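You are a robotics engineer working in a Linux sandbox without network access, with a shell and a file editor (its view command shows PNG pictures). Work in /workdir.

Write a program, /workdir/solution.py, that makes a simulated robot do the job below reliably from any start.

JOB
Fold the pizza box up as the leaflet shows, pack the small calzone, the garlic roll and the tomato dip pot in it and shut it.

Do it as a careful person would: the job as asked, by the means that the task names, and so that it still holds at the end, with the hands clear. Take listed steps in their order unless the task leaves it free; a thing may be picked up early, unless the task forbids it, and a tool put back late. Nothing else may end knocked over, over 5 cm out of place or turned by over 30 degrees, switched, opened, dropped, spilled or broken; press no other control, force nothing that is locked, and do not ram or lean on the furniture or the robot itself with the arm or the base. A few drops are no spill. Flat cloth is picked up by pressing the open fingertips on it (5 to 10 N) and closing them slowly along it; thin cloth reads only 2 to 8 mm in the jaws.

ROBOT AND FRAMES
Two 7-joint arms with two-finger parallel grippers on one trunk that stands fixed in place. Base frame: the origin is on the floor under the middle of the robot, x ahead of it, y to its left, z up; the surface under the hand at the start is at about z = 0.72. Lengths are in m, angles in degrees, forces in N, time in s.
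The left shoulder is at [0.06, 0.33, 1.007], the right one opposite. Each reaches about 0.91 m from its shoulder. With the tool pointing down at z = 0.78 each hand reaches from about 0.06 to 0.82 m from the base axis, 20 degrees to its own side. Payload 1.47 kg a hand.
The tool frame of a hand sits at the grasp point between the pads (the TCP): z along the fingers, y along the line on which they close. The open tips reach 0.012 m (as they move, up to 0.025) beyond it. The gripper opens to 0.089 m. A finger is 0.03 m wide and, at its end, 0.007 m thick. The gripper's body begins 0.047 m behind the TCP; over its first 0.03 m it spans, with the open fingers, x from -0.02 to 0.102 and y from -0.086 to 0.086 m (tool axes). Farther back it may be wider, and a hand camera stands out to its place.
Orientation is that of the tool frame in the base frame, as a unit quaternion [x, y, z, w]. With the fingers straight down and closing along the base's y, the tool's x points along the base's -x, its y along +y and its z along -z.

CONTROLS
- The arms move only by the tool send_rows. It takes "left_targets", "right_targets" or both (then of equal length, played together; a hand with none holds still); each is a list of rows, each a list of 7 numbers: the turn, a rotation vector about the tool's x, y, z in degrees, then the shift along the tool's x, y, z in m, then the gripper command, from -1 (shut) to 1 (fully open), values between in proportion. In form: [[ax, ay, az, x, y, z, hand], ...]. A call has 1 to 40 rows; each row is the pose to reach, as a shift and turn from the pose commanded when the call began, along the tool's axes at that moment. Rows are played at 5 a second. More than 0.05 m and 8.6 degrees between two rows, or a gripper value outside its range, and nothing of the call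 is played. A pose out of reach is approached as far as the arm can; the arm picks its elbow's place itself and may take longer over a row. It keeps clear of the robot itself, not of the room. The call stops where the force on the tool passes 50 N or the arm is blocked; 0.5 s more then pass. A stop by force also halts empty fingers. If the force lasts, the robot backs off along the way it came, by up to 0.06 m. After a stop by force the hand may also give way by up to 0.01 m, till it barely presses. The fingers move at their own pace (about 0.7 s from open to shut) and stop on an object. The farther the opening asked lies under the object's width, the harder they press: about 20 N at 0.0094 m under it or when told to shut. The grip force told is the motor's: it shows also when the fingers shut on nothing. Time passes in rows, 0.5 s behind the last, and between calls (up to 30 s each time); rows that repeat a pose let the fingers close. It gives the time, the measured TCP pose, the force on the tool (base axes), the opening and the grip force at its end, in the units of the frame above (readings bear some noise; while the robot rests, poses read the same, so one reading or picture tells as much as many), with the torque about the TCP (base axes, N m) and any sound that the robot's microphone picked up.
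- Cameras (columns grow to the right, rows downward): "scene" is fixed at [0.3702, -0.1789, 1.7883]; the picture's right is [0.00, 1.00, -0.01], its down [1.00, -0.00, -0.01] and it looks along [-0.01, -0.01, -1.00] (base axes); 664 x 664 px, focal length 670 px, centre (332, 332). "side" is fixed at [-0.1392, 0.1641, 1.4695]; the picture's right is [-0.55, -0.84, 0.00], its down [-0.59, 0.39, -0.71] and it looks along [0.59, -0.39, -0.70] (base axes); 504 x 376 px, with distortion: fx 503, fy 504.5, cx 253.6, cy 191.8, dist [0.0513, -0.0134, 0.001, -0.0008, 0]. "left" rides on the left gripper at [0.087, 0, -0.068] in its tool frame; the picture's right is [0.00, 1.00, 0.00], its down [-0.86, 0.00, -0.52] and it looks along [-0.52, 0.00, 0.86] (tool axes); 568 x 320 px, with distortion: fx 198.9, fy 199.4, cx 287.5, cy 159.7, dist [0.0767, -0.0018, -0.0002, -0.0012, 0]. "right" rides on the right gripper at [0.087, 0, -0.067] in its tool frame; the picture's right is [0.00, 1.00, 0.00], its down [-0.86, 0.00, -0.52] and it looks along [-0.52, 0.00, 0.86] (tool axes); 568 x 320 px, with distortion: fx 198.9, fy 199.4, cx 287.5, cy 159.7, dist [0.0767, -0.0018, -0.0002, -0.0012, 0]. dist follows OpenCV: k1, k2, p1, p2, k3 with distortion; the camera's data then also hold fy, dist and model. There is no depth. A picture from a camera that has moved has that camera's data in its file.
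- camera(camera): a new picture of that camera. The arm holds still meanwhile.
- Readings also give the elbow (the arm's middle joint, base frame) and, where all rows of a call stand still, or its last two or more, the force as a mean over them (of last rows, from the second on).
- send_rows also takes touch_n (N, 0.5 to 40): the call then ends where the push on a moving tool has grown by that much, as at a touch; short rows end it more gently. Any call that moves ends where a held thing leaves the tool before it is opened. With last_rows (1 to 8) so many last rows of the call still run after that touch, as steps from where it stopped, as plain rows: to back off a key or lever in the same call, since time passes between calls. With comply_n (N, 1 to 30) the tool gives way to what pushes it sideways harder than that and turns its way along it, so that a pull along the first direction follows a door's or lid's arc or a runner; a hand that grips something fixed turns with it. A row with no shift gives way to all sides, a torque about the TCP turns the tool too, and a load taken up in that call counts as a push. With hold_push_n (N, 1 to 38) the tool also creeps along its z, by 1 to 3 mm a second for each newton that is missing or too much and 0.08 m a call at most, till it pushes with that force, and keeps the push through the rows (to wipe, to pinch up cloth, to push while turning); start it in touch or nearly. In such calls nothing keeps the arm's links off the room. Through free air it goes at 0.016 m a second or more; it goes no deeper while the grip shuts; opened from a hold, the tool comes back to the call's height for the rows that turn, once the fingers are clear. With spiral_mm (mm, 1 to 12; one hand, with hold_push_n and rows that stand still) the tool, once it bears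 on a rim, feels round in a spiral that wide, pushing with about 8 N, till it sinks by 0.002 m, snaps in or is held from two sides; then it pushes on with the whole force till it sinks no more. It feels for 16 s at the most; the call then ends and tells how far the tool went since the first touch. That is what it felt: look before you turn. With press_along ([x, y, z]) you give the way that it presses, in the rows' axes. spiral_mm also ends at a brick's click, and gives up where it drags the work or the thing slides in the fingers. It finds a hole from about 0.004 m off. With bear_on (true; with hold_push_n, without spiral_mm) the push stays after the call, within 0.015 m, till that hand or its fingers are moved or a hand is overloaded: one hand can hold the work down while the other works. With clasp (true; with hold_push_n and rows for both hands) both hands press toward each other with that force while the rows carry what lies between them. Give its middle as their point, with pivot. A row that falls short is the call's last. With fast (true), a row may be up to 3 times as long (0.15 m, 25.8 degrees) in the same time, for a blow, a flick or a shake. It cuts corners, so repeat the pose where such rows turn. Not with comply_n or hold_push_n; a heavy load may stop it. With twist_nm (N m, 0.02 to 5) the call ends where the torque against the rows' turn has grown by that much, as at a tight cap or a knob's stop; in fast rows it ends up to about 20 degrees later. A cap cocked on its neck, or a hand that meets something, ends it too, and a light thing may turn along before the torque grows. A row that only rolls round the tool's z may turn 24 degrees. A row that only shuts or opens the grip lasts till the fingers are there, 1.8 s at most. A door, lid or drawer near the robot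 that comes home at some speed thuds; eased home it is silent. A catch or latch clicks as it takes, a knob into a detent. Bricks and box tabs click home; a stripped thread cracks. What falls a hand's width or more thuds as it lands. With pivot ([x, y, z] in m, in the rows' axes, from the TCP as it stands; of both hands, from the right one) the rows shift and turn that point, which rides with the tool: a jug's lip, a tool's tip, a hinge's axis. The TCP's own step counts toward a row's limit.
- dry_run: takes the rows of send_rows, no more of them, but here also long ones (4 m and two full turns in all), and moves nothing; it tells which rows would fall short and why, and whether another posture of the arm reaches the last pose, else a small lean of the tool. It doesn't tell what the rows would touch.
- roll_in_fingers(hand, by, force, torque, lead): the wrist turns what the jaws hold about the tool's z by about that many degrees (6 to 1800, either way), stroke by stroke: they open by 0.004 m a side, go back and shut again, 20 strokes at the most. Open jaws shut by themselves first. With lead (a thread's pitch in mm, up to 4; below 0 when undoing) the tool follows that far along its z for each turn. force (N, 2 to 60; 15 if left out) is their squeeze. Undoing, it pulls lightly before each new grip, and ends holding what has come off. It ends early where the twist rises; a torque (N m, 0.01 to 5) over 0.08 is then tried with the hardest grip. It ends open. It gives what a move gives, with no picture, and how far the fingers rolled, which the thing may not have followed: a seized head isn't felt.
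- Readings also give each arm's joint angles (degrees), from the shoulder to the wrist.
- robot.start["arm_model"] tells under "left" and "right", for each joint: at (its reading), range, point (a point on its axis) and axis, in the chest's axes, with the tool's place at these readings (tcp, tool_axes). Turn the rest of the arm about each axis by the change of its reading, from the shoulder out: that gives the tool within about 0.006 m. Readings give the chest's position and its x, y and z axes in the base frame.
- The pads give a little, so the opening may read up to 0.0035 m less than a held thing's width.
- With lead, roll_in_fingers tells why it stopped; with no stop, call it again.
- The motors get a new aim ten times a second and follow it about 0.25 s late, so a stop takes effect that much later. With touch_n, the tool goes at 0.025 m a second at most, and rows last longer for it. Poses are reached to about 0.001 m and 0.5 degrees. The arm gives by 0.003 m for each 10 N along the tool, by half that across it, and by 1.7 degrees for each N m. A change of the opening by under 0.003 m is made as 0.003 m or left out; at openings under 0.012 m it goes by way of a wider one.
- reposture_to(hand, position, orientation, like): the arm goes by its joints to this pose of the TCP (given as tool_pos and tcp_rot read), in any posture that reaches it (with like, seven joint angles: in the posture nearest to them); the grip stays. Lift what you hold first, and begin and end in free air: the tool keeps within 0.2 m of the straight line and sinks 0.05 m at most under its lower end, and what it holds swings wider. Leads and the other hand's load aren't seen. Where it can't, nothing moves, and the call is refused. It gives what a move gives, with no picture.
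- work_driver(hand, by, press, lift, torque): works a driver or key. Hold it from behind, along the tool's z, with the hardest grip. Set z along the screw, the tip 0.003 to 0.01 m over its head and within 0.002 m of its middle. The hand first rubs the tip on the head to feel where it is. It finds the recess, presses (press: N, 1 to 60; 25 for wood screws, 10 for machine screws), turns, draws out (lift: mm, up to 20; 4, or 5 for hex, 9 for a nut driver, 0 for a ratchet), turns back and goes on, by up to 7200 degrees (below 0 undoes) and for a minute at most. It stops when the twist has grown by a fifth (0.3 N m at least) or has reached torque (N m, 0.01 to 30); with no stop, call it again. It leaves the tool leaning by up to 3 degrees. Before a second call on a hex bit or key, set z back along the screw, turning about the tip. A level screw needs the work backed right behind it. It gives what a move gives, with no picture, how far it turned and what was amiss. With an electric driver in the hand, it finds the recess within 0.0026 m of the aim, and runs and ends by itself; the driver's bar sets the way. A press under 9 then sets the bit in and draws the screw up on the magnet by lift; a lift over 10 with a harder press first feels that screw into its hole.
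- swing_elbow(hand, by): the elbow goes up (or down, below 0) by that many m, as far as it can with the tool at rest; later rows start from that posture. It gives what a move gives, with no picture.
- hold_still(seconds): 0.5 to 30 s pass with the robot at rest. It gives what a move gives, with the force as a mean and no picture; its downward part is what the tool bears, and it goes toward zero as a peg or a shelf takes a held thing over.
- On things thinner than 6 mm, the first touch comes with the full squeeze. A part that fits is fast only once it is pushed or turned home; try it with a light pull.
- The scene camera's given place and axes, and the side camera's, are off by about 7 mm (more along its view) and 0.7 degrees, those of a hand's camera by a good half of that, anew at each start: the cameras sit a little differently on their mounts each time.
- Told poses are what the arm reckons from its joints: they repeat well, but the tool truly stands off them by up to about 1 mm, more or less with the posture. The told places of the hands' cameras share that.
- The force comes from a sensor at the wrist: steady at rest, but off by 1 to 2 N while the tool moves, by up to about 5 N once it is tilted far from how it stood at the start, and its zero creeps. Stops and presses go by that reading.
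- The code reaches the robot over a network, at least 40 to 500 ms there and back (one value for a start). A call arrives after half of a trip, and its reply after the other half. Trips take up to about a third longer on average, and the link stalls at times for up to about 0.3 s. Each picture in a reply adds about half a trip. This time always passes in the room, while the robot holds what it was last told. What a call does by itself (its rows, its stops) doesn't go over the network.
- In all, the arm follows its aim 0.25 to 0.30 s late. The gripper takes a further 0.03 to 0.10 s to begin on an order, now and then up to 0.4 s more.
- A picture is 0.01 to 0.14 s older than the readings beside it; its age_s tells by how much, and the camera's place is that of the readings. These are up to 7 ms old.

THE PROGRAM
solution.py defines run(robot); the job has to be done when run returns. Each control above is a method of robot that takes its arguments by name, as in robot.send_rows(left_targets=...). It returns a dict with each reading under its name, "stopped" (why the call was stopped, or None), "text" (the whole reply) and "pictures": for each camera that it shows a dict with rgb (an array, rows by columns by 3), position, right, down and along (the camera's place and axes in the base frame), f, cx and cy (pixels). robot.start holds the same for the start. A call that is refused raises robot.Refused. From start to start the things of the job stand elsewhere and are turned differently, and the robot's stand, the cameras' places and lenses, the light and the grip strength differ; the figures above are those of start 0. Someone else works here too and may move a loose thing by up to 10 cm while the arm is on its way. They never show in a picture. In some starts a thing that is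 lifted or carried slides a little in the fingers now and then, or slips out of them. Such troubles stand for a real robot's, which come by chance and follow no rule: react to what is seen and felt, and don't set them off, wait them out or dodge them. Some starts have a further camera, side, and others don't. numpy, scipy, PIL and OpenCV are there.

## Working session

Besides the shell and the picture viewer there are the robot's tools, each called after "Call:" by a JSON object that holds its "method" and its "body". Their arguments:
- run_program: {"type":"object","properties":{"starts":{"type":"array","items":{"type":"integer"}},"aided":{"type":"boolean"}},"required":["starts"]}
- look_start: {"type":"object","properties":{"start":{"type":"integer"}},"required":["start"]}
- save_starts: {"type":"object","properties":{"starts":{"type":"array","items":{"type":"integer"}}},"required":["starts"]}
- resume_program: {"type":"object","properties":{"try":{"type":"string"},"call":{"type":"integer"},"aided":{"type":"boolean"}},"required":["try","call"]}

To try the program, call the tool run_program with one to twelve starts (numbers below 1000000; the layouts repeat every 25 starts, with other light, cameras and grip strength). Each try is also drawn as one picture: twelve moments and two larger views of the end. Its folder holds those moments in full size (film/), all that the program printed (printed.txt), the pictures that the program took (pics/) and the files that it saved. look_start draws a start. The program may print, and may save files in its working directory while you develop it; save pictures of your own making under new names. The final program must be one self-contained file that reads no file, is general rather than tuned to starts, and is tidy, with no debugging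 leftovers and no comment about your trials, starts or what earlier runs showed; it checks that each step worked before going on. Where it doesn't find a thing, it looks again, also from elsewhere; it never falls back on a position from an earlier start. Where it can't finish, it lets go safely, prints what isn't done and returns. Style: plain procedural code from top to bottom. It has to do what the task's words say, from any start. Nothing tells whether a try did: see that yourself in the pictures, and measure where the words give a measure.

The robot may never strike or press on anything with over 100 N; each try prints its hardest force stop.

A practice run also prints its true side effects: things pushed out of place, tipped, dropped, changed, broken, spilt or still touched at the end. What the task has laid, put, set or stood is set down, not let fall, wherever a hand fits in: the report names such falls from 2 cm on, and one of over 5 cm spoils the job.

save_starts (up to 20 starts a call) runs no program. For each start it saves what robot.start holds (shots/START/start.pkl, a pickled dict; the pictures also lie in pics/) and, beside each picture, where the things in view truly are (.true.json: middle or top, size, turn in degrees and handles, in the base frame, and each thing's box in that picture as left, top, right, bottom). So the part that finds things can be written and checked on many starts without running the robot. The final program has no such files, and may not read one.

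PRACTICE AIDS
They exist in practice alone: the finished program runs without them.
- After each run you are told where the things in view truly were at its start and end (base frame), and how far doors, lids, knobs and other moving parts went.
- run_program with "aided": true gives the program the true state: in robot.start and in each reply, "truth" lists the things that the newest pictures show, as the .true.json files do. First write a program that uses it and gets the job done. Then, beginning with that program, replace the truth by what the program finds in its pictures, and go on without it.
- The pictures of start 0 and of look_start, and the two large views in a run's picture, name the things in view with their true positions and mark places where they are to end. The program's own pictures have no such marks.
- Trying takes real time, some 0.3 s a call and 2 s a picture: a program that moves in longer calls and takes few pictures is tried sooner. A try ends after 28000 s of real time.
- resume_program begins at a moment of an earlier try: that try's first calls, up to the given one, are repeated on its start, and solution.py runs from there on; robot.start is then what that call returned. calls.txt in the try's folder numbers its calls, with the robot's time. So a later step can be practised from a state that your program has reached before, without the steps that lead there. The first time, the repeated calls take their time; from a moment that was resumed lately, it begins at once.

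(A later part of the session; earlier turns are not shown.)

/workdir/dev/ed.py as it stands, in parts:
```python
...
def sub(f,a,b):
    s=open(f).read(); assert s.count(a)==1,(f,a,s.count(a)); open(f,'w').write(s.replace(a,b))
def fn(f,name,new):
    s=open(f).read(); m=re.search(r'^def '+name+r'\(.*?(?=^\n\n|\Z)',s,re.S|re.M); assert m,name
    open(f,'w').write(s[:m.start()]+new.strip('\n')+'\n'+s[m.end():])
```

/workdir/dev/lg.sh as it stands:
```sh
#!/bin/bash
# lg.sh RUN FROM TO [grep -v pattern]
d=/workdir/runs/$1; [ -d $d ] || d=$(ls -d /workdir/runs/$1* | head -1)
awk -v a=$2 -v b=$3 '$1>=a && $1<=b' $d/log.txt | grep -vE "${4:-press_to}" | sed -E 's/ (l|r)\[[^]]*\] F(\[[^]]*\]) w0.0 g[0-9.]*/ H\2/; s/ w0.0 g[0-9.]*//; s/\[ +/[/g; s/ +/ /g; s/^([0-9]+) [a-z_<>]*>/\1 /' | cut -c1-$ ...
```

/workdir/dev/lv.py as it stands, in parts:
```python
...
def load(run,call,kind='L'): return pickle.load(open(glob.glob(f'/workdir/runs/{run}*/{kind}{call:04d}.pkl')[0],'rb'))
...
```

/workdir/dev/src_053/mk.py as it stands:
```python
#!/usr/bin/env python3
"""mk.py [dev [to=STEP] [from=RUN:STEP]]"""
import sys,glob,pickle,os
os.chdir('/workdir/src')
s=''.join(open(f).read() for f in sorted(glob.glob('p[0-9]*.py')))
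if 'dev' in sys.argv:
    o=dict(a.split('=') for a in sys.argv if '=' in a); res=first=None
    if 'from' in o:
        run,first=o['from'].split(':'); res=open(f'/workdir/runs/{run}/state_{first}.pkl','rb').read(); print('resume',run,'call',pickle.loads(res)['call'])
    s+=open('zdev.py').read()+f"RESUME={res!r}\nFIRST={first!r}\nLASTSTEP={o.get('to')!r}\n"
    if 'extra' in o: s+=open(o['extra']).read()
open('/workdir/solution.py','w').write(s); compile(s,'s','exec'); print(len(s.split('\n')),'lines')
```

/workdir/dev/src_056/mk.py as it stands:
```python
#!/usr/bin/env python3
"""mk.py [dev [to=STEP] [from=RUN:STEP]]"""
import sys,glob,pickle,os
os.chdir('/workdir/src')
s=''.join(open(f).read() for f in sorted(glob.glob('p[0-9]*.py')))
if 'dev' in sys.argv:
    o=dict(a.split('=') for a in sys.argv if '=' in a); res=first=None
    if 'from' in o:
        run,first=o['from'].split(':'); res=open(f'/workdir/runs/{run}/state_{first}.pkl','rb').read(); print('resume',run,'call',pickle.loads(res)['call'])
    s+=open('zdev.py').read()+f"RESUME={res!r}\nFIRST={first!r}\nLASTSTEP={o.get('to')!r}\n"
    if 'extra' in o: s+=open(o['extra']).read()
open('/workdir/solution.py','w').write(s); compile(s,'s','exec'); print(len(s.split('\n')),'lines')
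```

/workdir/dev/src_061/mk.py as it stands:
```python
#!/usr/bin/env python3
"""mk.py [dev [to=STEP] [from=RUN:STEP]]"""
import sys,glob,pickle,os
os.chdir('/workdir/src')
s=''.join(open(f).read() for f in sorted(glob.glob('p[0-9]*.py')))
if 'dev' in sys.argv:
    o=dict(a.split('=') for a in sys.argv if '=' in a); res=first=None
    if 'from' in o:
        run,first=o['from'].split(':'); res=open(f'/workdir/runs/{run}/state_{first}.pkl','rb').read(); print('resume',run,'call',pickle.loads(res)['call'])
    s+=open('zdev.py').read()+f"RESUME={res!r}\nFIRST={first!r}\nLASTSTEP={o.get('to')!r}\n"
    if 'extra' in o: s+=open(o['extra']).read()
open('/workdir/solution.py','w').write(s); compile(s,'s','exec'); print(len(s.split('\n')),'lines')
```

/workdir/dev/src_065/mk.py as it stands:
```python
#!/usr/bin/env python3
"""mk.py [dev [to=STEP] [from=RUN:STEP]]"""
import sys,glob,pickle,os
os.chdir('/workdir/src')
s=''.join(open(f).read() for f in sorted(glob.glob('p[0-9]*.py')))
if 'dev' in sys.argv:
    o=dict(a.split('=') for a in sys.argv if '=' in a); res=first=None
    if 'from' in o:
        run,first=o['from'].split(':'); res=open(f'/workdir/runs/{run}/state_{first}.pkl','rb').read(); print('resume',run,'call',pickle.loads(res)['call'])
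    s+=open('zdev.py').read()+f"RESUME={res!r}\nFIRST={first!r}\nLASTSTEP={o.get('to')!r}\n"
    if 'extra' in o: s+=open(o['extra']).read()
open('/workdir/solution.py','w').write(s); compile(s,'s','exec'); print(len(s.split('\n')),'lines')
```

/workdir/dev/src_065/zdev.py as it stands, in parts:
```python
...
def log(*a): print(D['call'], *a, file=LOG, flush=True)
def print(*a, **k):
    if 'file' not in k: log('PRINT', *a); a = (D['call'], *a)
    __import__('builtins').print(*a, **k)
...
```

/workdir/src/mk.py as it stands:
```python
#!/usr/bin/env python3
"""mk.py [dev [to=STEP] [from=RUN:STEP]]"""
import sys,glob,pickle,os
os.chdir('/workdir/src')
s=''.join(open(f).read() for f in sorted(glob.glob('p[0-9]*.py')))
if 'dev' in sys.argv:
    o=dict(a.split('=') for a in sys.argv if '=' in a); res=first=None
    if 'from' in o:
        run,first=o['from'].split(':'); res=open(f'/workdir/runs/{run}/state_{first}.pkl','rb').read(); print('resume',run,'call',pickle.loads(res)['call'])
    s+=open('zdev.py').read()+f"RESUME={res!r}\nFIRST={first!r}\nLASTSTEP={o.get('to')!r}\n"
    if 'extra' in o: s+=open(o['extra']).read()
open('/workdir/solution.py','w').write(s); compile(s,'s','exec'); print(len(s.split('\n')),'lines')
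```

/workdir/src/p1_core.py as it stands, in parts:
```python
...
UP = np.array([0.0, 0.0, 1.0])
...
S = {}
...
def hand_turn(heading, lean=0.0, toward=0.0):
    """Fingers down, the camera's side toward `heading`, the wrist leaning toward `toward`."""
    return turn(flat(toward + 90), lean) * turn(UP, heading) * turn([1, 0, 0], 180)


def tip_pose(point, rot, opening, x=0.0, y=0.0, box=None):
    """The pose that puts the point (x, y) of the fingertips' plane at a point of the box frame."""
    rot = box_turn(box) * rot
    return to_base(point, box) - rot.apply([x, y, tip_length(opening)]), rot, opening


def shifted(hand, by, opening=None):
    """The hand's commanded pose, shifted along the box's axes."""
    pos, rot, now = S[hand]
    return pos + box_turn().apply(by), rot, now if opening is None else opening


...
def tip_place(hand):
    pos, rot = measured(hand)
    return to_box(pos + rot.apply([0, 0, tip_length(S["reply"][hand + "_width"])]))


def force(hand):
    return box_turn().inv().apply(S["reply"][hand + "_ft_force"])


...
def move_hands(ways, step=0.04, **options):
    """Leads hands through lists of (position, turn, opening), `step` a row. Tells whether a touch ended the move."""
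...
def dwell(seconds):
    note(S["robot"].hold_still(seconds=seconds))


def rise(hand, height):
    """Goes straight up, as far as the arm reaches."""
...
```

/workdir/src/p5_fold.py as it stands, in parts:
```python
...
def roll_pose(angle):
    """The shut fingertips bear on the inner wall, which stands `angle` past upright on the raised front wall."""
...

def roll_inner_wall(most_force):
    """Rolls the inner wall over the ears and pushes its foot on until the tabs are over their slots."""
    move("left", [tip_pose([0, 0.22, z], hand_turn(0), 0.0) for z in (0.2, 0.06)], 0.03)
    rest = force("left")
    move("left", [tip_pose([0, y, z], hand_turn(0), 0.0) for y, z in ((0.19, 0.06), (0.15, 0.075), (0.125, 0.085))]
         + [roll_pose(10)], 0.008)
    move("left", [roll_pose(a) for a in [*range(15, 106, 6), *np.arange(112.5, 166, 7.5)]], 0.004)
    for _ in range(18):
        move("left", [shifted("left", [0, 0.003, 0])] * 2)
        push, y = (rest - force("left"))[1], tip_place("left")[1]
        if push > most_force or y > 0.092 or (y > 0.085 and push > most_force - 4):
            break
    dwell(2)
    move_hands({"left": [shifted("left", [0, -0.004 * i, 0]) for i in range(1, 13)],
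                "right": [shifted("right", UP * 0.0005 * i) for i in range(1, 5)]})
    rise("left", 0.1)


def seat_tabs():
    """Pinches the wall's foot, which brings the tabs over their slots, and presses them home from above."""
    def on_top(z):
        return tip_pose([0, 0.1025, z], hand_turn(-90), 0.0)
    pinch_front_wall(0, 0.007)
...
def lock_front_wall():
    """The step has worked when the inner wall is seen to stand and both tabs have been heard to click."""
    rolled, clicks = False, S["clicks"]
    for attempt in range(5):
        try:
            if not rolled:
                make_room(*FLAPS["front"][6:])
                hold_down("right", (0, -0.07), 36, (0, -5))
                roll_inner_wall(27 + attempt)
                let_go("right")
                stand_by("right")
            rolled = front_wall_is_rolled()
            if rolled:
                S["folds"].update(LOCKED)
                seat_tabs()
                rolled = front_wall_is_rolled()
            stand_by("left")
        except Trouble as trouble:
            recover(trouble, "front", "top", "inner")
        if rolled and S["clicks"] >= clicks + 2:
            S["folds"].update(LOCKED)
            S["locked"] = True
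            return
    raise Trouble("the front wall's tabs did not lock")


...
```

```bash
cd /workdir; python3 - <<'E'
import glob,re
for r in sorted(glob.glob('runs/06[258]_*')):
    L=[l for l in open(r+'/log.txt') if 'roll_inner_wall' in l or ('lock_front_wall>let_go' in l)]
    st={}; out=[]
    for l in L:
        for k,v in re.findall(r'(\w+)=(-?\d+)',l): st[k]=int(v)
        m=re.search(r'l\*\[\s*(\S+)\s+(\S+)\s+(\S+?)\s*\] F\[\s*(\S+)\s+(\S+)\s+(\S+?)\s*\]',l)
        h=re.search(r' r\[\s*(\S+)\s+(\S+)\s+(\S+?)\s*\] F\[\s*(\S+)\s+(\S+)\s+(\S+?)\s*\]',l)
        if 'let_go' in l or 'r*' in l: break
        if m and h:
            y,z,F=float(m[2]),float(m[3]),float(m[5])
            if y<100: out.append(f"{y:.0f}/{-F:.0f}N/{st.get('inner')}/h{float(h[2]):.0f},{float(h[5]):.0f}")
    print(r[5:].replace('start',''),out[0].split('/')[-1],len(out),' '.join(out[-4:]))
E
```

```text
062_1 h-57,5 14 80/22N/88/h-53,10 83/22N/98/h-52,11 85/24N/104/h-52,11 88/25N/109/h-52,12
062_11 h-58,4 13 78/20N/91/h-55,8 81/20N/100/h-55,9 84/20N/106/h-55,9 87/23N/109/h-54,10
062_13 h-57,4 14 79/22N/80/h-52,12 82/23N/88/h-52,12 84/23N/96/h-52,13 87/24N/103/h-51,13
062_14 h-58,5 14 80/21N/94/h-54,10 83/21N/102/h-54,11 86/21N/108/h-54,12 87/25N/108/h-54,12
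062_2 h-58,5 14 78/21N/80/h-55,11 81/23N/89/h-55,11 83/24N/98/h-54,11 86/24N/106/h-54,12
062_3 h-58,6 14 80/19N/96/h-56,9 82/19N/102/h-56,9 85/19N/108/h-56,10 86/24N/108/h-55,11
062_5 h-57,3 14 80/21N/92/h-54,8 82/21N/99/h-54,8 86/20N/107/h-53,9 87/23N/109/h-53,9
062_9 h-58,4 15 83/19N/99/h-55,8 87/18N/107/h-55,8 89/21N/109/h-54,9 92/24N/109/h-52,12
065_15 h-58,4 15 83/23N/97/h-53,11 87/21N/108/h-52,12 89/23N/109/h-52,12 91/27N/107/h-50,15
065_16 h-58,4 15 81/23N/92/h-54,10 84/23N/100/h-54,11 88/23N/108/h-54,11 88/27N/108/h-53,12
065_17 h-57,4 14 80/21N/98/h-54,8 84/19N/106/h-54,9 86/22N/109/h-54,9 88/26N/109/h-52,12
065_18 h-57,4 15 80/23N/82/h-52,11 82/25N/89/h-52,12 84/26N/96/h-52,12 88/26N/105/h-51,12
065_19 h-57,4 15 83/20N/96/h-54,10 87/18N/106/h-53,10 88/21N/108/h-53,11 90/24N/108/h-52,12
065_20 h-57,3 15 83/19N/103/h-54,9 88/19N/108/h-53,10 88/22N/106/h-53,10 90/26N/104/h-52,12
065_21 h-57,6 15 81/22N/93/h-54,10 84/22N/103/h-53,11 89/22N/108/h-53,12 89/27N/106/h-52,13
065_22 h-57,4 14 80/21N/99/h-54,9 84/20N/108/h-54,10 85/25N/108/h-53,10 88/24N/108/h-51,14
065_23 h-56,5 15 81/22N/92/h-54,10 83/23N/99/h-53,11 87/20N/108/h-53,11 88/26N/108/h-52,11
065_24 h-57,6 15 82/22N/90/h-54,11 85/23N/99/h-53,12 88/20N/107/h-53,13 89/25N/107/h-53,13
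068_1105 h-57,5 14 80/19N/98/h-55,9 85/17N/108/h-55,10 86/22N/108/h-54,10 88/24N/109/h-53,12
068_1232 h-57,6 14 79/23N/89/h-53,10 81/23N/96/h-53,11 84/23N/105/h-53,12 86/26N/108/h-53,12
068_1387 h-58,3 14 80/20N/80/h-53,10 81/23N/84/h-53,10 83/23N/92/h-53,10 86/24N/98/h-52,12
068_2158 h-58,5 14 80/21N/95/h-55,9 82/22N/102/h-55,10 85/23N/109/h-55,10 87/25N/109/h-53,12
068_600 h-58,5 14 80/21N/96/h-55,10 82/21N/102/h-55,11 86/22N/108/h-54,11 86/26N/108/h-54,12
068_727 h-58,5 14 79/22N/96/h-55,9 82/21N/102/h-54,11 85/21N/108/h-53,11 85/27N/108/h-53,12
068_853 h-58,4 15 81/22N/93/h-54,10 84/23N/100/h-54,10 87/22N/107/h-53,11 88/27N/109/h-53,12
068_979 h-58,5 14 79/22N/89/h-55,10 81/23N/97/h-55,10 85/22N/105/h-54,12 88/24N/109/h-53,12
```

```bash
cd /workdir; mkdir -p runs/tmp1387; python3 - <<'E'
import pickle
r=pickle.load(open('runs/068_start1387/L0377.pkl','rb'))
pickle.dump(dict(S=r['after'],call=377,T=r['T']),open('runs/tmp1387/state_lock_front_wall.pkl','wb'))
exec(open('/workdir/dev/ed.py').read())
fn('p5_fold.py','roll_inner_wall','''
def roll_inner_wall(most_force):
    """Rolls the inner wall over the ears and pushes its foot on until the tabs are over their slots."""
    bent = S["folds"]["top"] + S["folds"]["inner"]
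    if bent < 30:
        way = [(0.19, 0.06), (0.15, 0.075), (0.125, 0.085)]
    else:  # a wall that has been rolled before is met lower down and followed over its top
        way = [(0.17, 0.035), (0.118, 0.038), (0.115, 0.047), (0.1, 0.048)]
    angles = [a for a in [10, *range(15, 106, 6), *np.arange(112.5, 166, 7.5)] if bent < 30 or a > min(bent, 130)]
    move("left", [tip_pose([0, 0.22, z], hand_turn(0), 0.0) for z in (0.2, 0.06)], 0.03)
    rest = force("left")
    move("left", [tip_pose([0, y, z], hand_turn(0), 0.0) for y, z in way], 0.008)
    move("left", [roll_pose(a) for a in angles], 0.004)
    for _ in range(18):
        move("left", [shifted("left", [0, 0.003, 0])] * 2)
        if (rest - force("left"))[1] > most_force or tip_place("left")[1] > 0.092:
            break
    dwell(2)
    move_hands({"left": [shifted("left", [0, -0.004 * i, 0]) for i in range(1, 13)],
                "right": [shifted("right", UP * 0.0005 * i) for i in range(1, 5)]})
    rise("left", 0.1)
''')
sub('p5_fold.py','roll_inner_wall(27 + attempt)','roll_inner_wall(29 + attempt)')
E
cat > src/x/split.py <<'E'

_mv = move
def move(hand, poses, step=0.04, **o):
    if sys._getframe(1).f_code.co_name == 'roll_inner_wall' and len(poses) > 2:
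        for p in poses: _mv(hand, [p], step, **o)
        return
    return _mv(hand, poses, step, **o)
E
cd src; ./mk.py dev from=tmp1387:lock_front_wall to=lock_front_wall extra=x/split.py
```

```text
resume tmp1387 call 377
1610 lines
```

Call:
{"method": "resume_program", "body": {"try": "068_start1387", "call": 377, "aided": true}}

```text
start 1387: the program ran to its end; ended at 781 s after 83 calls; force stops 0; side effects: none; picture: runs/069_start1387/film.png
truly, at the start (base frame, m): pizza box middle [0.559, -0.191, 0.721], turned 161.0 degrees; small calzone middle [0.702, 0.12, 0.748], turned -82.0 degrees; pizza box inside top [0.558, -0.193, 0.723], turned 161.0 degrees; garlic roll middle [0.583, 0.104, 0.748], turned 98.0 degrees; tomato dip pot middle [0.502, 0.093, 0.748], turned -82.0 degrees; pizza box right side middle [0.44, -0.151, 0.721], turned to 0.0 degrees (shut 90.0, open 0.0); pizza box right back ear middle [0.398, -0.274, 0.721], turned to 0.0 degrees (shut 90.0, open 0.0); pizza box right front ear middle [0.483, -0.025, 0.721], turned to -0.0 degrees (shut 90.0, open 0.0); pizza box back wall middle [0.516, -0.315, 0.721], turned to -0.0 degrees (shut 90.0, open 0.0); serving board middle [0.618, 0.109, 0.726], turned -82.0 degrees; pizza box right lid wing middle [0.365, -0.399, 0.721], turned to 0.0 degrees (shut 90.0, open 0.0); pizza box inner wall middle [0.619, -0.016, 0.721], turned to 0.0 degrees (shut 90.0, open 0.0); pizza box front wall middle [0.601, -0.068, 0.721], turned to -0.0 degrees (shut 90.0, open 0.0); pizza box wall top middle [0.61, -0.042, 0.721], turned to 0.0 degrees (shut 90.0, open 0.0); folded red t-shirt middle [0.529, 0.392, 0.751], turned -89.0 degrees; pizza box lid middle [0.476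, -0.434, 0.721], turned to 0.0 degrees (shut 90.0, open 0.0)
truly, at the end (base frame, m): pizza box middle [0.478, -0.24, 0.722], turned -180.0 degrees; small calzone middle [0.702, 0.12, 0.748], turned -82.0 degrees; pizza box inside top [0.478, -0.241, 0.723], turned -180.0 degrees; garlic roll middle [0.583, 0.104, 0.748], turned 98.0 degrees; tomato dip pot middle [0.502, 0.093, 0.748], turned -82.0 degrees; pizza box wall top middle [0.478, -0.136, 0.77], turned to 88.0 degrees (shut 90.0, open 0.0); pizza box left back ear middle [0.553, -0.343, 0.745], turned to 88.5 degrees (shut 90.0, open 0.0); pizza box lid middle [0.48, -0.496, 0.721], turned to 0.0 degrees (shut 90.0, open 0.0); pizza box front wall middle [0.478, -0.133, 0.746], turned to 89.4 degrees (shut 90.0, open 0.0); pizza box left front ear middle [0.549, -0.136, 0.745], turned to 89.6 degrees (shut 90.0, open 0.0); pizza box inner wall middle [0.478, -0.14, 0.746], turned to 91.2 degrees (shut 90.0, open 0.0); pizza box back wall middle [0.479, -0.37, 0.721], turned to -0.0 degrees (shut 90.0, open 0.0); pizza box left lid wing middle [0.596, -0.498, 0.722], turned to 0.1 degrees (shut 90.0, open 0.0); pizza box right back ear middle [0.405, -0.344, 0.745], turned to 87.7 degrees (shut 90.0, open 0.0); pizza box right front ear middle [0.406, -0.137, 0.745], turned to 89.6 degrees (shut 90.0, open 0.0); serving board middle [0.618, 0.109, 0.726], turned -82.0 degrees
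truly, parts that move: pizza box right side turns from 90 (shut) to 0 (open) degrees: 0 at the start, 0 to 159.1 on the way, 91.5 at the end; pizza box right back ear turns from 90 (shut) to 0 (open) degrees: 0 at the start, -73.2 to 150.7 on the way, 87.7 at the end; pizza box right front ear turns from 90 (shut) to 0 (open) degrees: -0 at the start, -73.2 to 150.5 on the way, 89.6 at the end; pizza box back wall turns from 90 (shut) to 0 (open) degrees: -0 at the start, -0.1 to 0.5 on the way, -0 at the end; pizza box right lid wing turns from 90 (shut) to 0 (open) degrees: 0 at the start, 0 to 0.1 on the way, 0.1 at the end; pizza box inner wall turns from 90 (shut) to 0 (open) degrees: 0 at the start, 0 to 109.7 on the way, 91.2 at the end; pizza box front wall turns from 90 (shut) to 0 (open) degrees: -0 at the start, -0 to 91.4 on the way, 89.4 at the end; pizza box wall top turns from 90 (shut) to 0 (open) degrees: 0 at the start, 0 to 98 on the way, 88 at the end
460 The box is folded, packed and shut.
```

```bash
cd /workdir; W=140 dev/lg.sh 069_start1387 395 460 "press_to|rise|travel|elbow" | sed -E 's/roll_inner_wall//' | head -52
```

```text
395 LOCATE [0.479 -0.228 0.359] [0.93] err[0.5 0.8 0.1] front:59/52 top:32/55 inner:78/61 0.5s
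396  l*[0. 220. 60.2] F[0.4 0.3 0.6] H[-1.4 3.7 35.6] 
397  l*[-0.2 170.4 35.6] F[0.5 0.2 0.1] H[-1.3 3.6 35.1] 
398  l*[0.6 117.9 44.1] F[-1.9 4.3 9.1] H[-1.1 3.4 34.6] front=90 top=56 ffe=90 nfe=90
399  l*[-0.3 116.9 47.4] F[0.8 2.2 0.3] H[-1.3 3.4 34.8] front=87
400  l*[1.3 108.2 47.2] F[-1.1 13.4 3.7] H[-0.7 -1.1 33.9] front=91 ffe=103 nfe=103
401  l*[10.1 79. 51.6] F[0.2 26.2 21.7] H[2.8 -17. 29.6] top=68 inner=36 ffe=109 nfe=109
402  l*[6.9 61.4 51.4] F[2. 8.8 20.8] H[1.9 -14. 31. ] top=72 inner=38 ffe=103 nfe=103
403  l*[9.4 57. 50.6] F[3.7 5.6 25.1] H[1.5 -14.1 31.3] top=73
404  l*[-1.7 55. 25.1] F[-0.5 -2.1 2.3] H[0.2 -8.3 33.5] front=89 top=83 inner=83 fw=92 ffe=90 nw=92 nfe=90
405  l*[0.2 54.2 22.3] F[2.3 -4.4 3.8] H[0.5 -7.9 33.4] 
406  l*[0.9 54.4 19.9] F[4.3 -8.4 6.3] H[-0. -7.2 34.2] 
407  l*[0.4 54.7 18.9] F[1.5 -9.9 9.8] H[0.4 -7. 33.2] 
408  l*[-0.4 57.4 17.2] F[1.8 -12.7 10.4] H[0.9 -3.2 33.3] inner=84
409  l*[-0.9 60. 17. ] F[1.5 -13.3 9.7] H[0.9 -0.6 33.7] top=80 inner=86
410  l*[-1.3 61.2 17.1] F[2.4 -16.4 8.6] H[0.8 -0.5 34.2] top=79 inner=89
411  l*[-1.9 64.4 17. ] F[0.8 -14.6 9.2] H[0.7 3. 34. ] top=78 inner=91
412  l*[-1.9 65.5 17. ] F[2.9 -19. 7.5] H[0.5 3.4 34.3] top=76 inner=95
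413  l*[-2.2 67.3 17.2] F[2.7 -20.3 7.4] H[0.5 4.6 34.4] top=74 inner=98
414  l*[-2.5 69. 17.1] F[2.5 -21.3 6.5] H[0.3 5.6 34.5] top=72 inner=101
415  l*[-3.3 72.2 17.3] F[1.8 -21.6 7. ] H[0.7 8.6 34.6] top=71 inner=103
416  l*[-3.6 73.8 17.1] F[2.4 -22.4 6.4] H[0.5 8.9 34.7] front=90 inner=107
417  l*[-3.8 75.4 16.8] F[3.2 -26.5 5.3] H[0.1 10.2 35.2] inner=108
418  l*[-4.6 78. 17.1] F[3.6 -28.1 4.4] H[0.1 13.3 35.5] top=70
419  l*[-5.2 79.7 17.2] F[3.5 -30.6 3.2] H[-0.1 15.4 35.7] 
420  H[2.7 -29.5 4.1] r[0.5 -48.3 10.3] F[-0.1 15.8 35.8] 
421  l*[-0.6 57.1 4.5] F[0.4 0.3 0.3] r*[0.1 -53.4 10.3] F[0.3 8.5 30.3] w0.0 g22.3 inner=109
423 let_go r*[0.1 -56.8 14.4] F[0.6 -1.4 0.1] 
431 LOCATE [0.478 -0.239 0.652] [0.81] err[-0. 0.6 0.2] front:90/90 top:80/70 inner:96/109 nw:94/92 4.2s
435 LOCATE [0.478 -0.239 0.63 ] [0.8] err[0. 0.5 0.1] top:87/70 inner:90/109 0.8s
436 pinch_front_wall l*[-0.4 103.1 6.6] F[0.5 0.4 0.6] w30.0 
437 pinch_front_wall l*[-0.8 103.6 6.1] F[0.4 0.2 0.6] w9.2 g28.0 
438 seat_tabs l*[-0.7 103.5 6.1] F[0.5 0.2 0.7] w30.0 top=75 inner=104
443 LOCATE [0.478 -0.239 0.619] [0.83] err[0.2 0.6 0.1] top:87/75 inner:90/104 nw:94/92 0.6s
444 seat_tabs l*[-0.2 102.5 57.2] F[0.4 0.2 0.3] 
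445 seat_tabs l*[-0.1 102. 52. ] F[0.4 0.8 0.9] top=77 inner=102
446 seat_tabs l*[0. 101.6 51.6] F[0.2 0.9 3.2] top=80 inner=99
447 seat_tabs l*[0.3 101.7 51.2] F[0. 1.4 5.9] top=81
447 ! heard: click, click
448 seat_tabs l*[0.5 100.7 51.2] F[-1.5 1.5 8.9] inner=98
449 seat_tabs l*[0.6 100.6 51.1] F[-2.9 3.8 12.4] 
450 seat_tabs l*[0.6 100.5 50.8] F[-3.5 4.2 13.7] top=83 inner=96
451 seat_tabs l*[0.5 100.5 50.3] F[-4.2 5.1 16.7] top=85 inner=94
452 seat_tabs l*[0.6 100.4 50.1] F[-4.3 5.7 19.4] top=86 inner=93
453 seat_tabs l*[0.7 100.2 50. ] F[-5.6 7.2 22.6] top=88 inner=91 ffe=91 nfe=91
454 seat_tabs l*[-0.1 102.3 69.4] F[0.8 0.4 0.4] ffe=90 nfe=90
459 LOCATE [0.478 -0.239 0.585] [0.81] err[-0. 0.5 0.3] front:89/89 top:86/88 inner:90/91 nw:94/92 4.1s
460 ##### 377 front_wall [0.478 -0.239 0.585] e[1. 0.8 0.3] el0.41 front=89 top=88 inner=91
460 PRINT The box is folded, packed and shut.
```

```bash
cd /workdir/src; python3 - <<'E'
exec(open('/workdir/dev/ed.py').read())
sub('p5_fold.py','[(0.17, 0.035), (0.118, 0.038), (0.115, 0.047), (0.1, 0.048)]','[(0.17, 0.04), (0.122, 0.046), (0.113, 0.052), (0.1, 0.0525), (0.088, 0.049)]')
E
./mk.py dev from=tmp1387:lock_front_wall to=lock_front_wall extra=x/split.py
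```

```text
resume tmp1387 call 377
1610 lines
```

Call:
{"method": "resume_program", "body": {"try": "068_start1387", "call": 377, "aided": true}}

```text
start 1387: the program ran to its end; ended at 1071 s after 266 calls; force stops 0; side effects: none; picture: runs/070_start1387/film.png
truly, at the start (base frame, m): pizza box middle [0.559, -0.191, 0.721], turned 161.0 degrees; small calzone middle [0.702, 0.12, 0.748], turned -82.0 degrees; pizza box inside top [0.558, -0.193, 0.723], turned 161.0 degrees; garlic roll middle [0.583, 0.104, 0.748], turned 98.0 degrees; tomato dip pot middle [0.502, 0.093, 0.748], turned -82.0 degrees; pizza box right side middle [0.44, -0.151, 0.721], turned to 0.0 degrees (shut 90.0, open 0.0); pizza box right back ear middle [0.398, -0.274, 0.721], turned to 0.0 degrees (shut 90.0, open 0.0); pizza box right front ear middle [0.483, -0.025, 0.721], turned to -0.0 degrees (shut 90.0, open 0.0); pizza box back wall middle [0.516, -0.315, 0.721], turned to -0.0 degrees (shut 90.0, open 0.0); serving board middle [0.618, 0.109, 0.726], turned -82.0 degrees; pizza box right lid wing middle [0.365, -0.399, 0.721], turned to 0.0 degrees (shut 90.0, open 0.0); pizza box inner wall middle [0.619, -0.016, 0.721], turned to 0.0 degrees (shut 90.0, open 0.0); pizza box front wall middle [0.601, -0.068, 0.721], turned to -0.0 degrees (shut 90.0, open 0.0); pizza box wall top middle [0.61, -0.042, 0.721], turned to 0.0 degrees (shut 90.0, open 0.0); folded red t-shirt middle [0.529, 0.392, 0.751], turned -89.0 degrees; pizza box lid middle [0.476, -0.434, 0.721], turned to 0.0 degrees (shut 90.0, open 0.0)
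truly, at the end (base frame, m): pizza box middle [0.476, -0.233, 0.721], turned -179.0 degrees; small calzone middle [0.702, 0.12, 0.748], turned -82.0 degrees; pizza box inside top [0.476, -0.235, 0.723], turned -179.0 degrees; garlic roll middle [0.583, 0.104, 0.748], turned 98.0 degrees; tomato dip pot middle [0.502, 0.093, 0.748], turned -82.0 degrees; pizza box inner wall middle [0.475, -0.111, 0.772], turned to 58.1 degrees (shut 90.0, open 0.0); pizza box wall top middle [0.475, -0.091, 0.757], turned to 51.2 degrees (shut 90.0, open 0.0); pizza box lid middle [0.478, -0.489, 0.721], turned to -0.0 degrees (shut 90.0, open 0.0); pizza box front wall middle [0.475, -0.108, 0.737], turned to 41.3 degrees (shut 90.0, open 0.0); pizza box left back ear middle [0.551, -0.336, 0.745], turned to 88.5 degrees (shut 90.0, open 0.0); pizza box left front ear middle [0.547, -0.129, 0.745], turned to 88.7 degrees (shut 90.0, open 0.0); pizza box left lid wing middle [0.594, -0.492, 0.722], turned to 0.1 degrees (shut 90.0, open 0.0); pizza box back wall middle [0.477, -0.364, 0.721], turned to 0.0 degrees (shut 90.0, open 0.0); pizza box right front ear middle [0.404, -0.13, 0.745], turned to 88.3 degrees (shut 90.0, open 0.0); pizza box right back ear middle [0.403, -0.338, 0.745], turned to 87.6 degrees (shut 90.0, open 0.0); serving board middle [0.618, 0.109, 0.726], turned -82.0 degrees
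truly, parts that move: pizza box right side turns from 90 (shut) to 0 (open) degrees: 0 at the start, 0 to 92 on the way, 91.9 at the end; pizza box right back ear turns from 90 (shut) to 0 (open) degrees: 0 at the start, 0 to 87.8 on the way, 87.6 at the end; pizza box right front ear turns from 90 (shut) to 0 (open) degrees: -0 at the start, -0 to 98.5 on the way, 88.3 at the end; pizza box back wall turns from 90 (shut) to 0 (open) degrees: -0 at the start, -0 to 0.2 on the way, 0 at the end; pizza box right lid wing turns from 90 (shut) to 0 (open) degrees: 0 at the start, 0 to 0 on the way, 0 at the end; pizza box inner wall turns from 90 (shut) to 0 (open) degrees: 0 at the start, 0 to 62.5 on the way, 58.1 at the end; pizza box front wall turns from 90 (shut) to 0 (open) degrees: -0 at the start, -0 to 85.1 on the way, 41.3 at the end; pizza box wall top turns from 90 (shut) to 0 (open) degrees: 0 at the start, 0 to 62.4 on the way, 51.2 at the end
641 Stopped: the front wall's tabs did not lock. Not done: roll the inner wall into its slots
```

```bash
cd /workdir; W=140 dev/lg.sh 070_start1387 395 428 "press_to|rise|travel|elbow" | sed -E 's/roll_inner_wall//' | head -34
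```

```text
397 LOCATE [0.479 -0.228 0.381] [0.91] err[0.4 0.7 0.2] front:60/52 top:31/55 inner:77/61 0.5s
398  l*[-0.3 220.7 60.3] F[0.3 -0. 1. ] H[-1.6 3.1 37.1] 
399  l*[-0.6 170.6 40.4] F[0.4 0.2 0.2] H[-1.5 3.1 37. ] 
400  l*[0.4 122.4 50.3] F[-0.6 2.9 6.2] H[-1.1 3. 36.8] front=76
401  l*[-0.5 113.5 52.6] F[0.8 2.3 1.5] H[-1.2 3. 36.8] front=85 nfe=89
402  l*[-0.1 100.1 52.6] F[0.2 0.6 1. ] H[-1.3 2.9 36.8] front=54 top=57 nfe=88
403  l*[1.1 88.9 50.8] F[0.3 2.3 4.1] H[-1. 2.9 36.5] front=58 inner=62 ffe=94 nfe=92
404  l*[0.2 66.5 40.7] F[0.2 0.1 -0.4] H[-1.6 3.1 36.9] front=52 top=56 inner=61 fw=91 ffe=89 nw=91 nfe=88
405  l*[-0.2 62.4 34.4] F[0.5 0.3 0.2] H[-1.5 3.2 37.3] 
406  l*[0.1 59. 28.6] F[0.5 -0. 0.1] H[-1.4 3.3 37. ] 
407  l*[0.1 58.6 23.3] F[0.2 0.5 0.4] H[-1.5 2.9 36.4] 
408  l*[-0.1 60.2 16.7] F[0.3 0.5 0.6] H[-1.4 3.1 37.2] 
409  l*[0.5 63.4 10.2] F[0.5 0.3 0.2] H[-1.5 3. 37.4] 
410  l*[0.2 66. 6.9] F[0.2 0.1 0.2] H[-1.3 3. 37.1] 
411  l*[0.4 71.9 4.5] F[0.5 0.5 0.1] H[-1.3 2.7 37. ] 
412  l*[0.4 74.6 4.6] F[0.3 0.3 0.3] H[-1.3 2.9 37.1] 
413  l*[0.5 77.2 4.3] F[0.5 -0. 0.2] H[-1.3 2.8 37. ] front=49
414  l*[0.6 81.1 4.1] F[0.4 0.1 0.1] H[-1.3 2.8 36.8] front=45
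415  l*[0.1 84.3 4.5] F[0.1 -0.1 0.5] H[-1.3 2.8 36.9] front=42 top=54
416  l*[0.4 86.7 3.6] F[0.3 0.3 0.3] H[-1.2 2.8 37. ] front=40
417  l*[-0.1 89.7 4.5] F[-0. -0.4 0.6] H[-1.3 2.7 36.9] front=38 top=53 inner=60
418  l*[0.5 93.1 4.6] F[0.6 -0.5 0.7] H[-1.3 2.8 37. ] front=35 top=52
419  H[-1.2 2.8 36.9] 
420  l*[-0. 45.2 3.9] F[0.5 0.1 0.5] r*[0.6 -56.6 10.1] F[0.7 3.1 31.7] w0.0 g21.9 front=41
422 let_go r*[-0.4 -55.9 13.7] F[0.7 -1.4 -0.1] 
```

```bash
cd /workdir/src; python3 - <<'E'
exec(open('/workdir/dev/ed.py').read())
sub('p5_fold.py','[(0.17, 0.04), (0.122, 0.046), (0.113, 0.052), (0.1, 0.0525), (0.088, 0.049)]','[(0.17, 0.035), (0.118, 0.04), (0.113, 0.0485), (0.1, 0.049), (0.088, 0.047)]')
E
cat >> x/split.py <<'E'
_fw = front_wall_is_rolled
def front_wall_is_rolled():
    r = _fw()
    if not r: raise SystemError('not rolled')
    return r
E
./mk.py dev from=tmp1387:lock_front_wall to=lock_front_wall extra=x/split.py
```

```text
resume tmp1387 call 377
1615 lines
```

Call:
{"method": "resume_program", "body": {"try": "068_start1387", "call": 377, "aided": true}}

```text
start 1387: the program ran to its end; ended at 782 s after 85 calls; force stops 0; side effects: none; picture: runs/071_start1387/film.png
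truly, at the start (base frame, m): pizza box middle [0.559, -0.191, 0.721], turned 161.0 degrees; small calzone middle [0.702, 0.12, 0.748], turned -82.0 degrees; pizza box inside top [0.558, -0.193, 0.723], turned 161.0 degrees; garlic roll middle [0.583, 0.104, 0.748], turned 98.0 degrees; tomato dip pot middle [0.502, 0.093, 0.748], turned -82.0 degrees; pizza box right side middle [0.44, -0.151, 0.721], turned to 0.0 degrees (shut 90.0, open 0.0); pizza box right back ear middle [0.398, -0.274, 0.721], turned to 0.0 degrees (shut 90.0, open 0.0); pizza box right front ear middle [0.483, -0.025, 0.721], turned to -0.0 degrees (shut 90.0, open 0.0); pizza box back wall middle [0.516, -0.315, 0.721], turned to -0.0 degrees (shut 90.0, open 0.0); serving board middle [0.618, 0.109, 0.726], turned -82.0 degrees; pizza box right lid wing middle [0.365, -0.399, 0.721], turned to 0.0 degrees (shut 90.0, open 0.0); pizza box inner wall middle [0.619, -0.016, 0.721], turned to 0.0 degrees (shut 90.0, open 0.0); pizza box front wall middle [0.601, -0.068, 0.721], turned to -0.0 degrees (shut 90.0, open 0.0); pizza box wall top middle [0.61, -0.042, 0.721], turned to 0.0 degrees (shut 90.0, open 0.0); folded red t-shirt middle [0.529, 0.392, 0.751], turned -89.0 degrees; pizza box lid middle [0.476, -0.434, 0.721], turned to 0.0 degrees (shut 90.0, open 0.0)
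truly, at the end (base frame, m): pizza box middle [0.479, -0.242, 0.722], turned 180.0 degrees; small calzone middle [0.702, 0.12, 0.748], turned -82.0 degrees; pizza box inside top [0.479, -0.243, 0.723], turned 180.0 degrees; garlic roll middle [0.583, 0.104, 0.748], turned 98.0 degrees; tomato dip pot middle [0.502, 0.093, 0.748], turned -82.0 degrees; pizza box wall top middle [0.48, -0.138, 0.77], turned to 88.5 degrees (shut 90.0, open 0.0); pizza box left back ear middle [0.553, -0.346, 0.745], turned to 88.5 degrees (shut 90.0, open 0.0); pizza box lid middle [0.478, -0.498, 0.721], turned to 0.0 degrees (shut 90.0, open 0.0); pizza box front wall middle [0.48, -0.135, 0.746], turned to 89.4 degrees (shut 90.0, open 0.0); pizza box left front ear middle [0.552, -0.139, 0.746], turned to 89.6 degrees (shut 90.0, open 0.0); pizza box inner wall middle [0.48, -0.142, 0.746], turned to 90.6 degrees (shut 90.0, open 0.0); pizza box back wall middle [0.478, -0.372, 0.722], turned to -0.0 degrees (shut 90.0, open 0.0); pizza box left lid wing middle [0.594, -0.502, 0.722], turned to 0.1 degrees (shut 90.0, open 0.0); pizza box right back ear middle [0.404, -0.345, 0.745], turned to 87.6 degrees (shut 90.0, open 0.0); serving board middle [0.618, 0.109, 0.726], turned -82.0 degrees; pizza box right lid wing middle [0.362, -0.5, 0.722], turned to 0.1 degrees (shut 90.0, open 0.0)
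truly, parts that move: pizza box right side turns from 90 (shut) to 0 (open) degrees: 0 at the start, 0 to 90.2 on the way, 90.1 at the end; pizza box right back ear turns from 90 (shut) to 0 (open) degrees: 0 at the start, 0 to 87.8 on the way, 87.6 at the end; pizza box right front ear turns from 90 (shut) to 0 (open) degrees: -0 at the start, -0 to 109.4 on the way, 89.6 at the end; pizza box back wall turns from 90 (shut) to 0 (open) degrees: -0 at the start, -0.1 to 0.5 on the way, -0 at the end; pizza box right lid wing turns from 90 (shut) to 0 (open) degrees: 0 at the start, 0 to 0.1 on the way, 0.1 at the end; pizza box inner wall turns from 90 (shut) to 0 (open) degrees: 0 at the start, 0 to 109.6 on the way, 90.6 at the end; pizza box front wall turns from 90 (shut) to 0 (open) degrees: -0 at the start, -0 to 91.4 on the way, 89.4 at the end; pizza box wall top turns from 90 (shut) to 0 (open) degrees: 0 at the start, 0 to 88.5 on the way, 88.5 at the end
462 The box is folded, packed and shut.
```

```bash
cd /workdir; W=140 dev/lg.sh 071_start1387 397 428 "press_to|rise|travel|elbow" | sed -E 's/roll_inner_wall//' | head -30
```

```text
397  l*[-0.3 220.6 60.3] F[0.4 -0. 0.5] H[0.8 3.8 34.3] 
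398  l*[-0.6 170.8 35.4] F[0.3 0.1 0.4] H[0.8 3.9 33.9] 
399  l*[0.5 118.1 44.4] F[-0.3 2.2 6.8] H[0.9 3.7 33.8] front=90 nfe=90
400  l*[-0.2 114.8 47.5] F[0.6 2.6 -1.1] H[0.5 3.4 34.1] 
401  l*[1.3 108.2 47.9] F[-0.6 13.1 1.8] H[-0.4 -0.7 33.8] front=91 ffe=104 nfe=104
402  l*[4.8 101.1 47.3] F[-0.6 20. 6.9] H[0.5 -9. 32.5] inner=58 ffe=105 nfe=105
403  l*[9.5 80.1 50.8] F[0.1 27.5 20.5] H[1.9 -17.3 30.4] top=64 inner=42 ffe=109 nfe=109
404  l*[-0.6 57.5 41.3] F[0.5 -1.9 5.7] H[1.3 -9.9 31.9] front=86 top=73 inner=71 ffe=89 nfe=89
405  l*[0.2 54.2 34.5] F[1.5 -2.6 4.3] H[1.3 -10. 31.8] front=88 inner=83
406  l*[-0.6 54.2 26.4] F[1. -2.4 2.6] H[1.2 -9.7 31.9] front=89 top=78 inner=90
407  l*[0.2 53.5 22.8] F[2.3 -4.1 3.4] H[1.3 -9.2 32.4] 
408  l*[-0.1 54.9 18.3] F[2.1 -6.2 5.7] H[1.6 -6.4 32.3] 
409  l*[-0.5 55.1 17.4] F[0.7 -8.8 8.1] H[1.5 -6. 32.5] 
410  l*[-1.3 58.9 16.1] F[0.7 -11. 9.2] H[1.3 -1.6 32.9] 
411  l*[-1.2 59.3 16.1] F[2.2 -15.1 7.4] H[1.1 -1.1 33.2] inner=91
412  l*[-1.9 61.6 16.3] F[1.3 -14.8 7.4] H[0.9 1.2 33.5] top=77 inner=92
413  l*[-2.1 62.8 16.3] F[2.7 -18.2 5.6] H[0.8 1.5 33.7] top=75 inner=96
414  l*[-2.5 65.4 16.4] F[2.5 -18.8 6.4] H[0.6 3.4 33.8] top=73 inner=98
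415  l*[-3.1 66.9 16.4] F[2.6 -20.6 4.9] H[0.5 4.3 34.1] top=72 inner=101
416  l*[-3.5 69.2 16.6] F[2.1 -20.6 5.3] H[0.6 5.9 34.1] top=70 inner=104
417  l*[-3.6 71.8 16.4] F[2.8 -22.9 4.9] H[0.3 6.8 34.5] front=90 inner=108
418  l*[-4.1 73.7 16.1] F[3.9 -26.1 2.6] H[-0. 9.4 35. ] 
419  l*[-4.9 75.3 16.4] F[3.5 -27. 3.1] H[0.6 11.7 34.9] 
420  l*[-5.3 76.7 16.3] F[3. -29.4 3.2] H[0.5 13.3 35. ] 
421  H[3. -28.6 3. ] r[-0.5 -48.5 10.3] F[0.3 13.9 35.2] 
422  l*[-0.5 53.8 4.3] F[0.7 -0. 0.2] r*[-0.8 -51.9 10.4] F[1.5 8.9 29.7] w0.0 g21.4 top=70
424 let_go r*[-0.5 -56.5 14. ] F[0.6 -1.6 -0.1] 
```

```bash
cd /workdir/src; ./mk.py dev
```

```text
1603 lines
```

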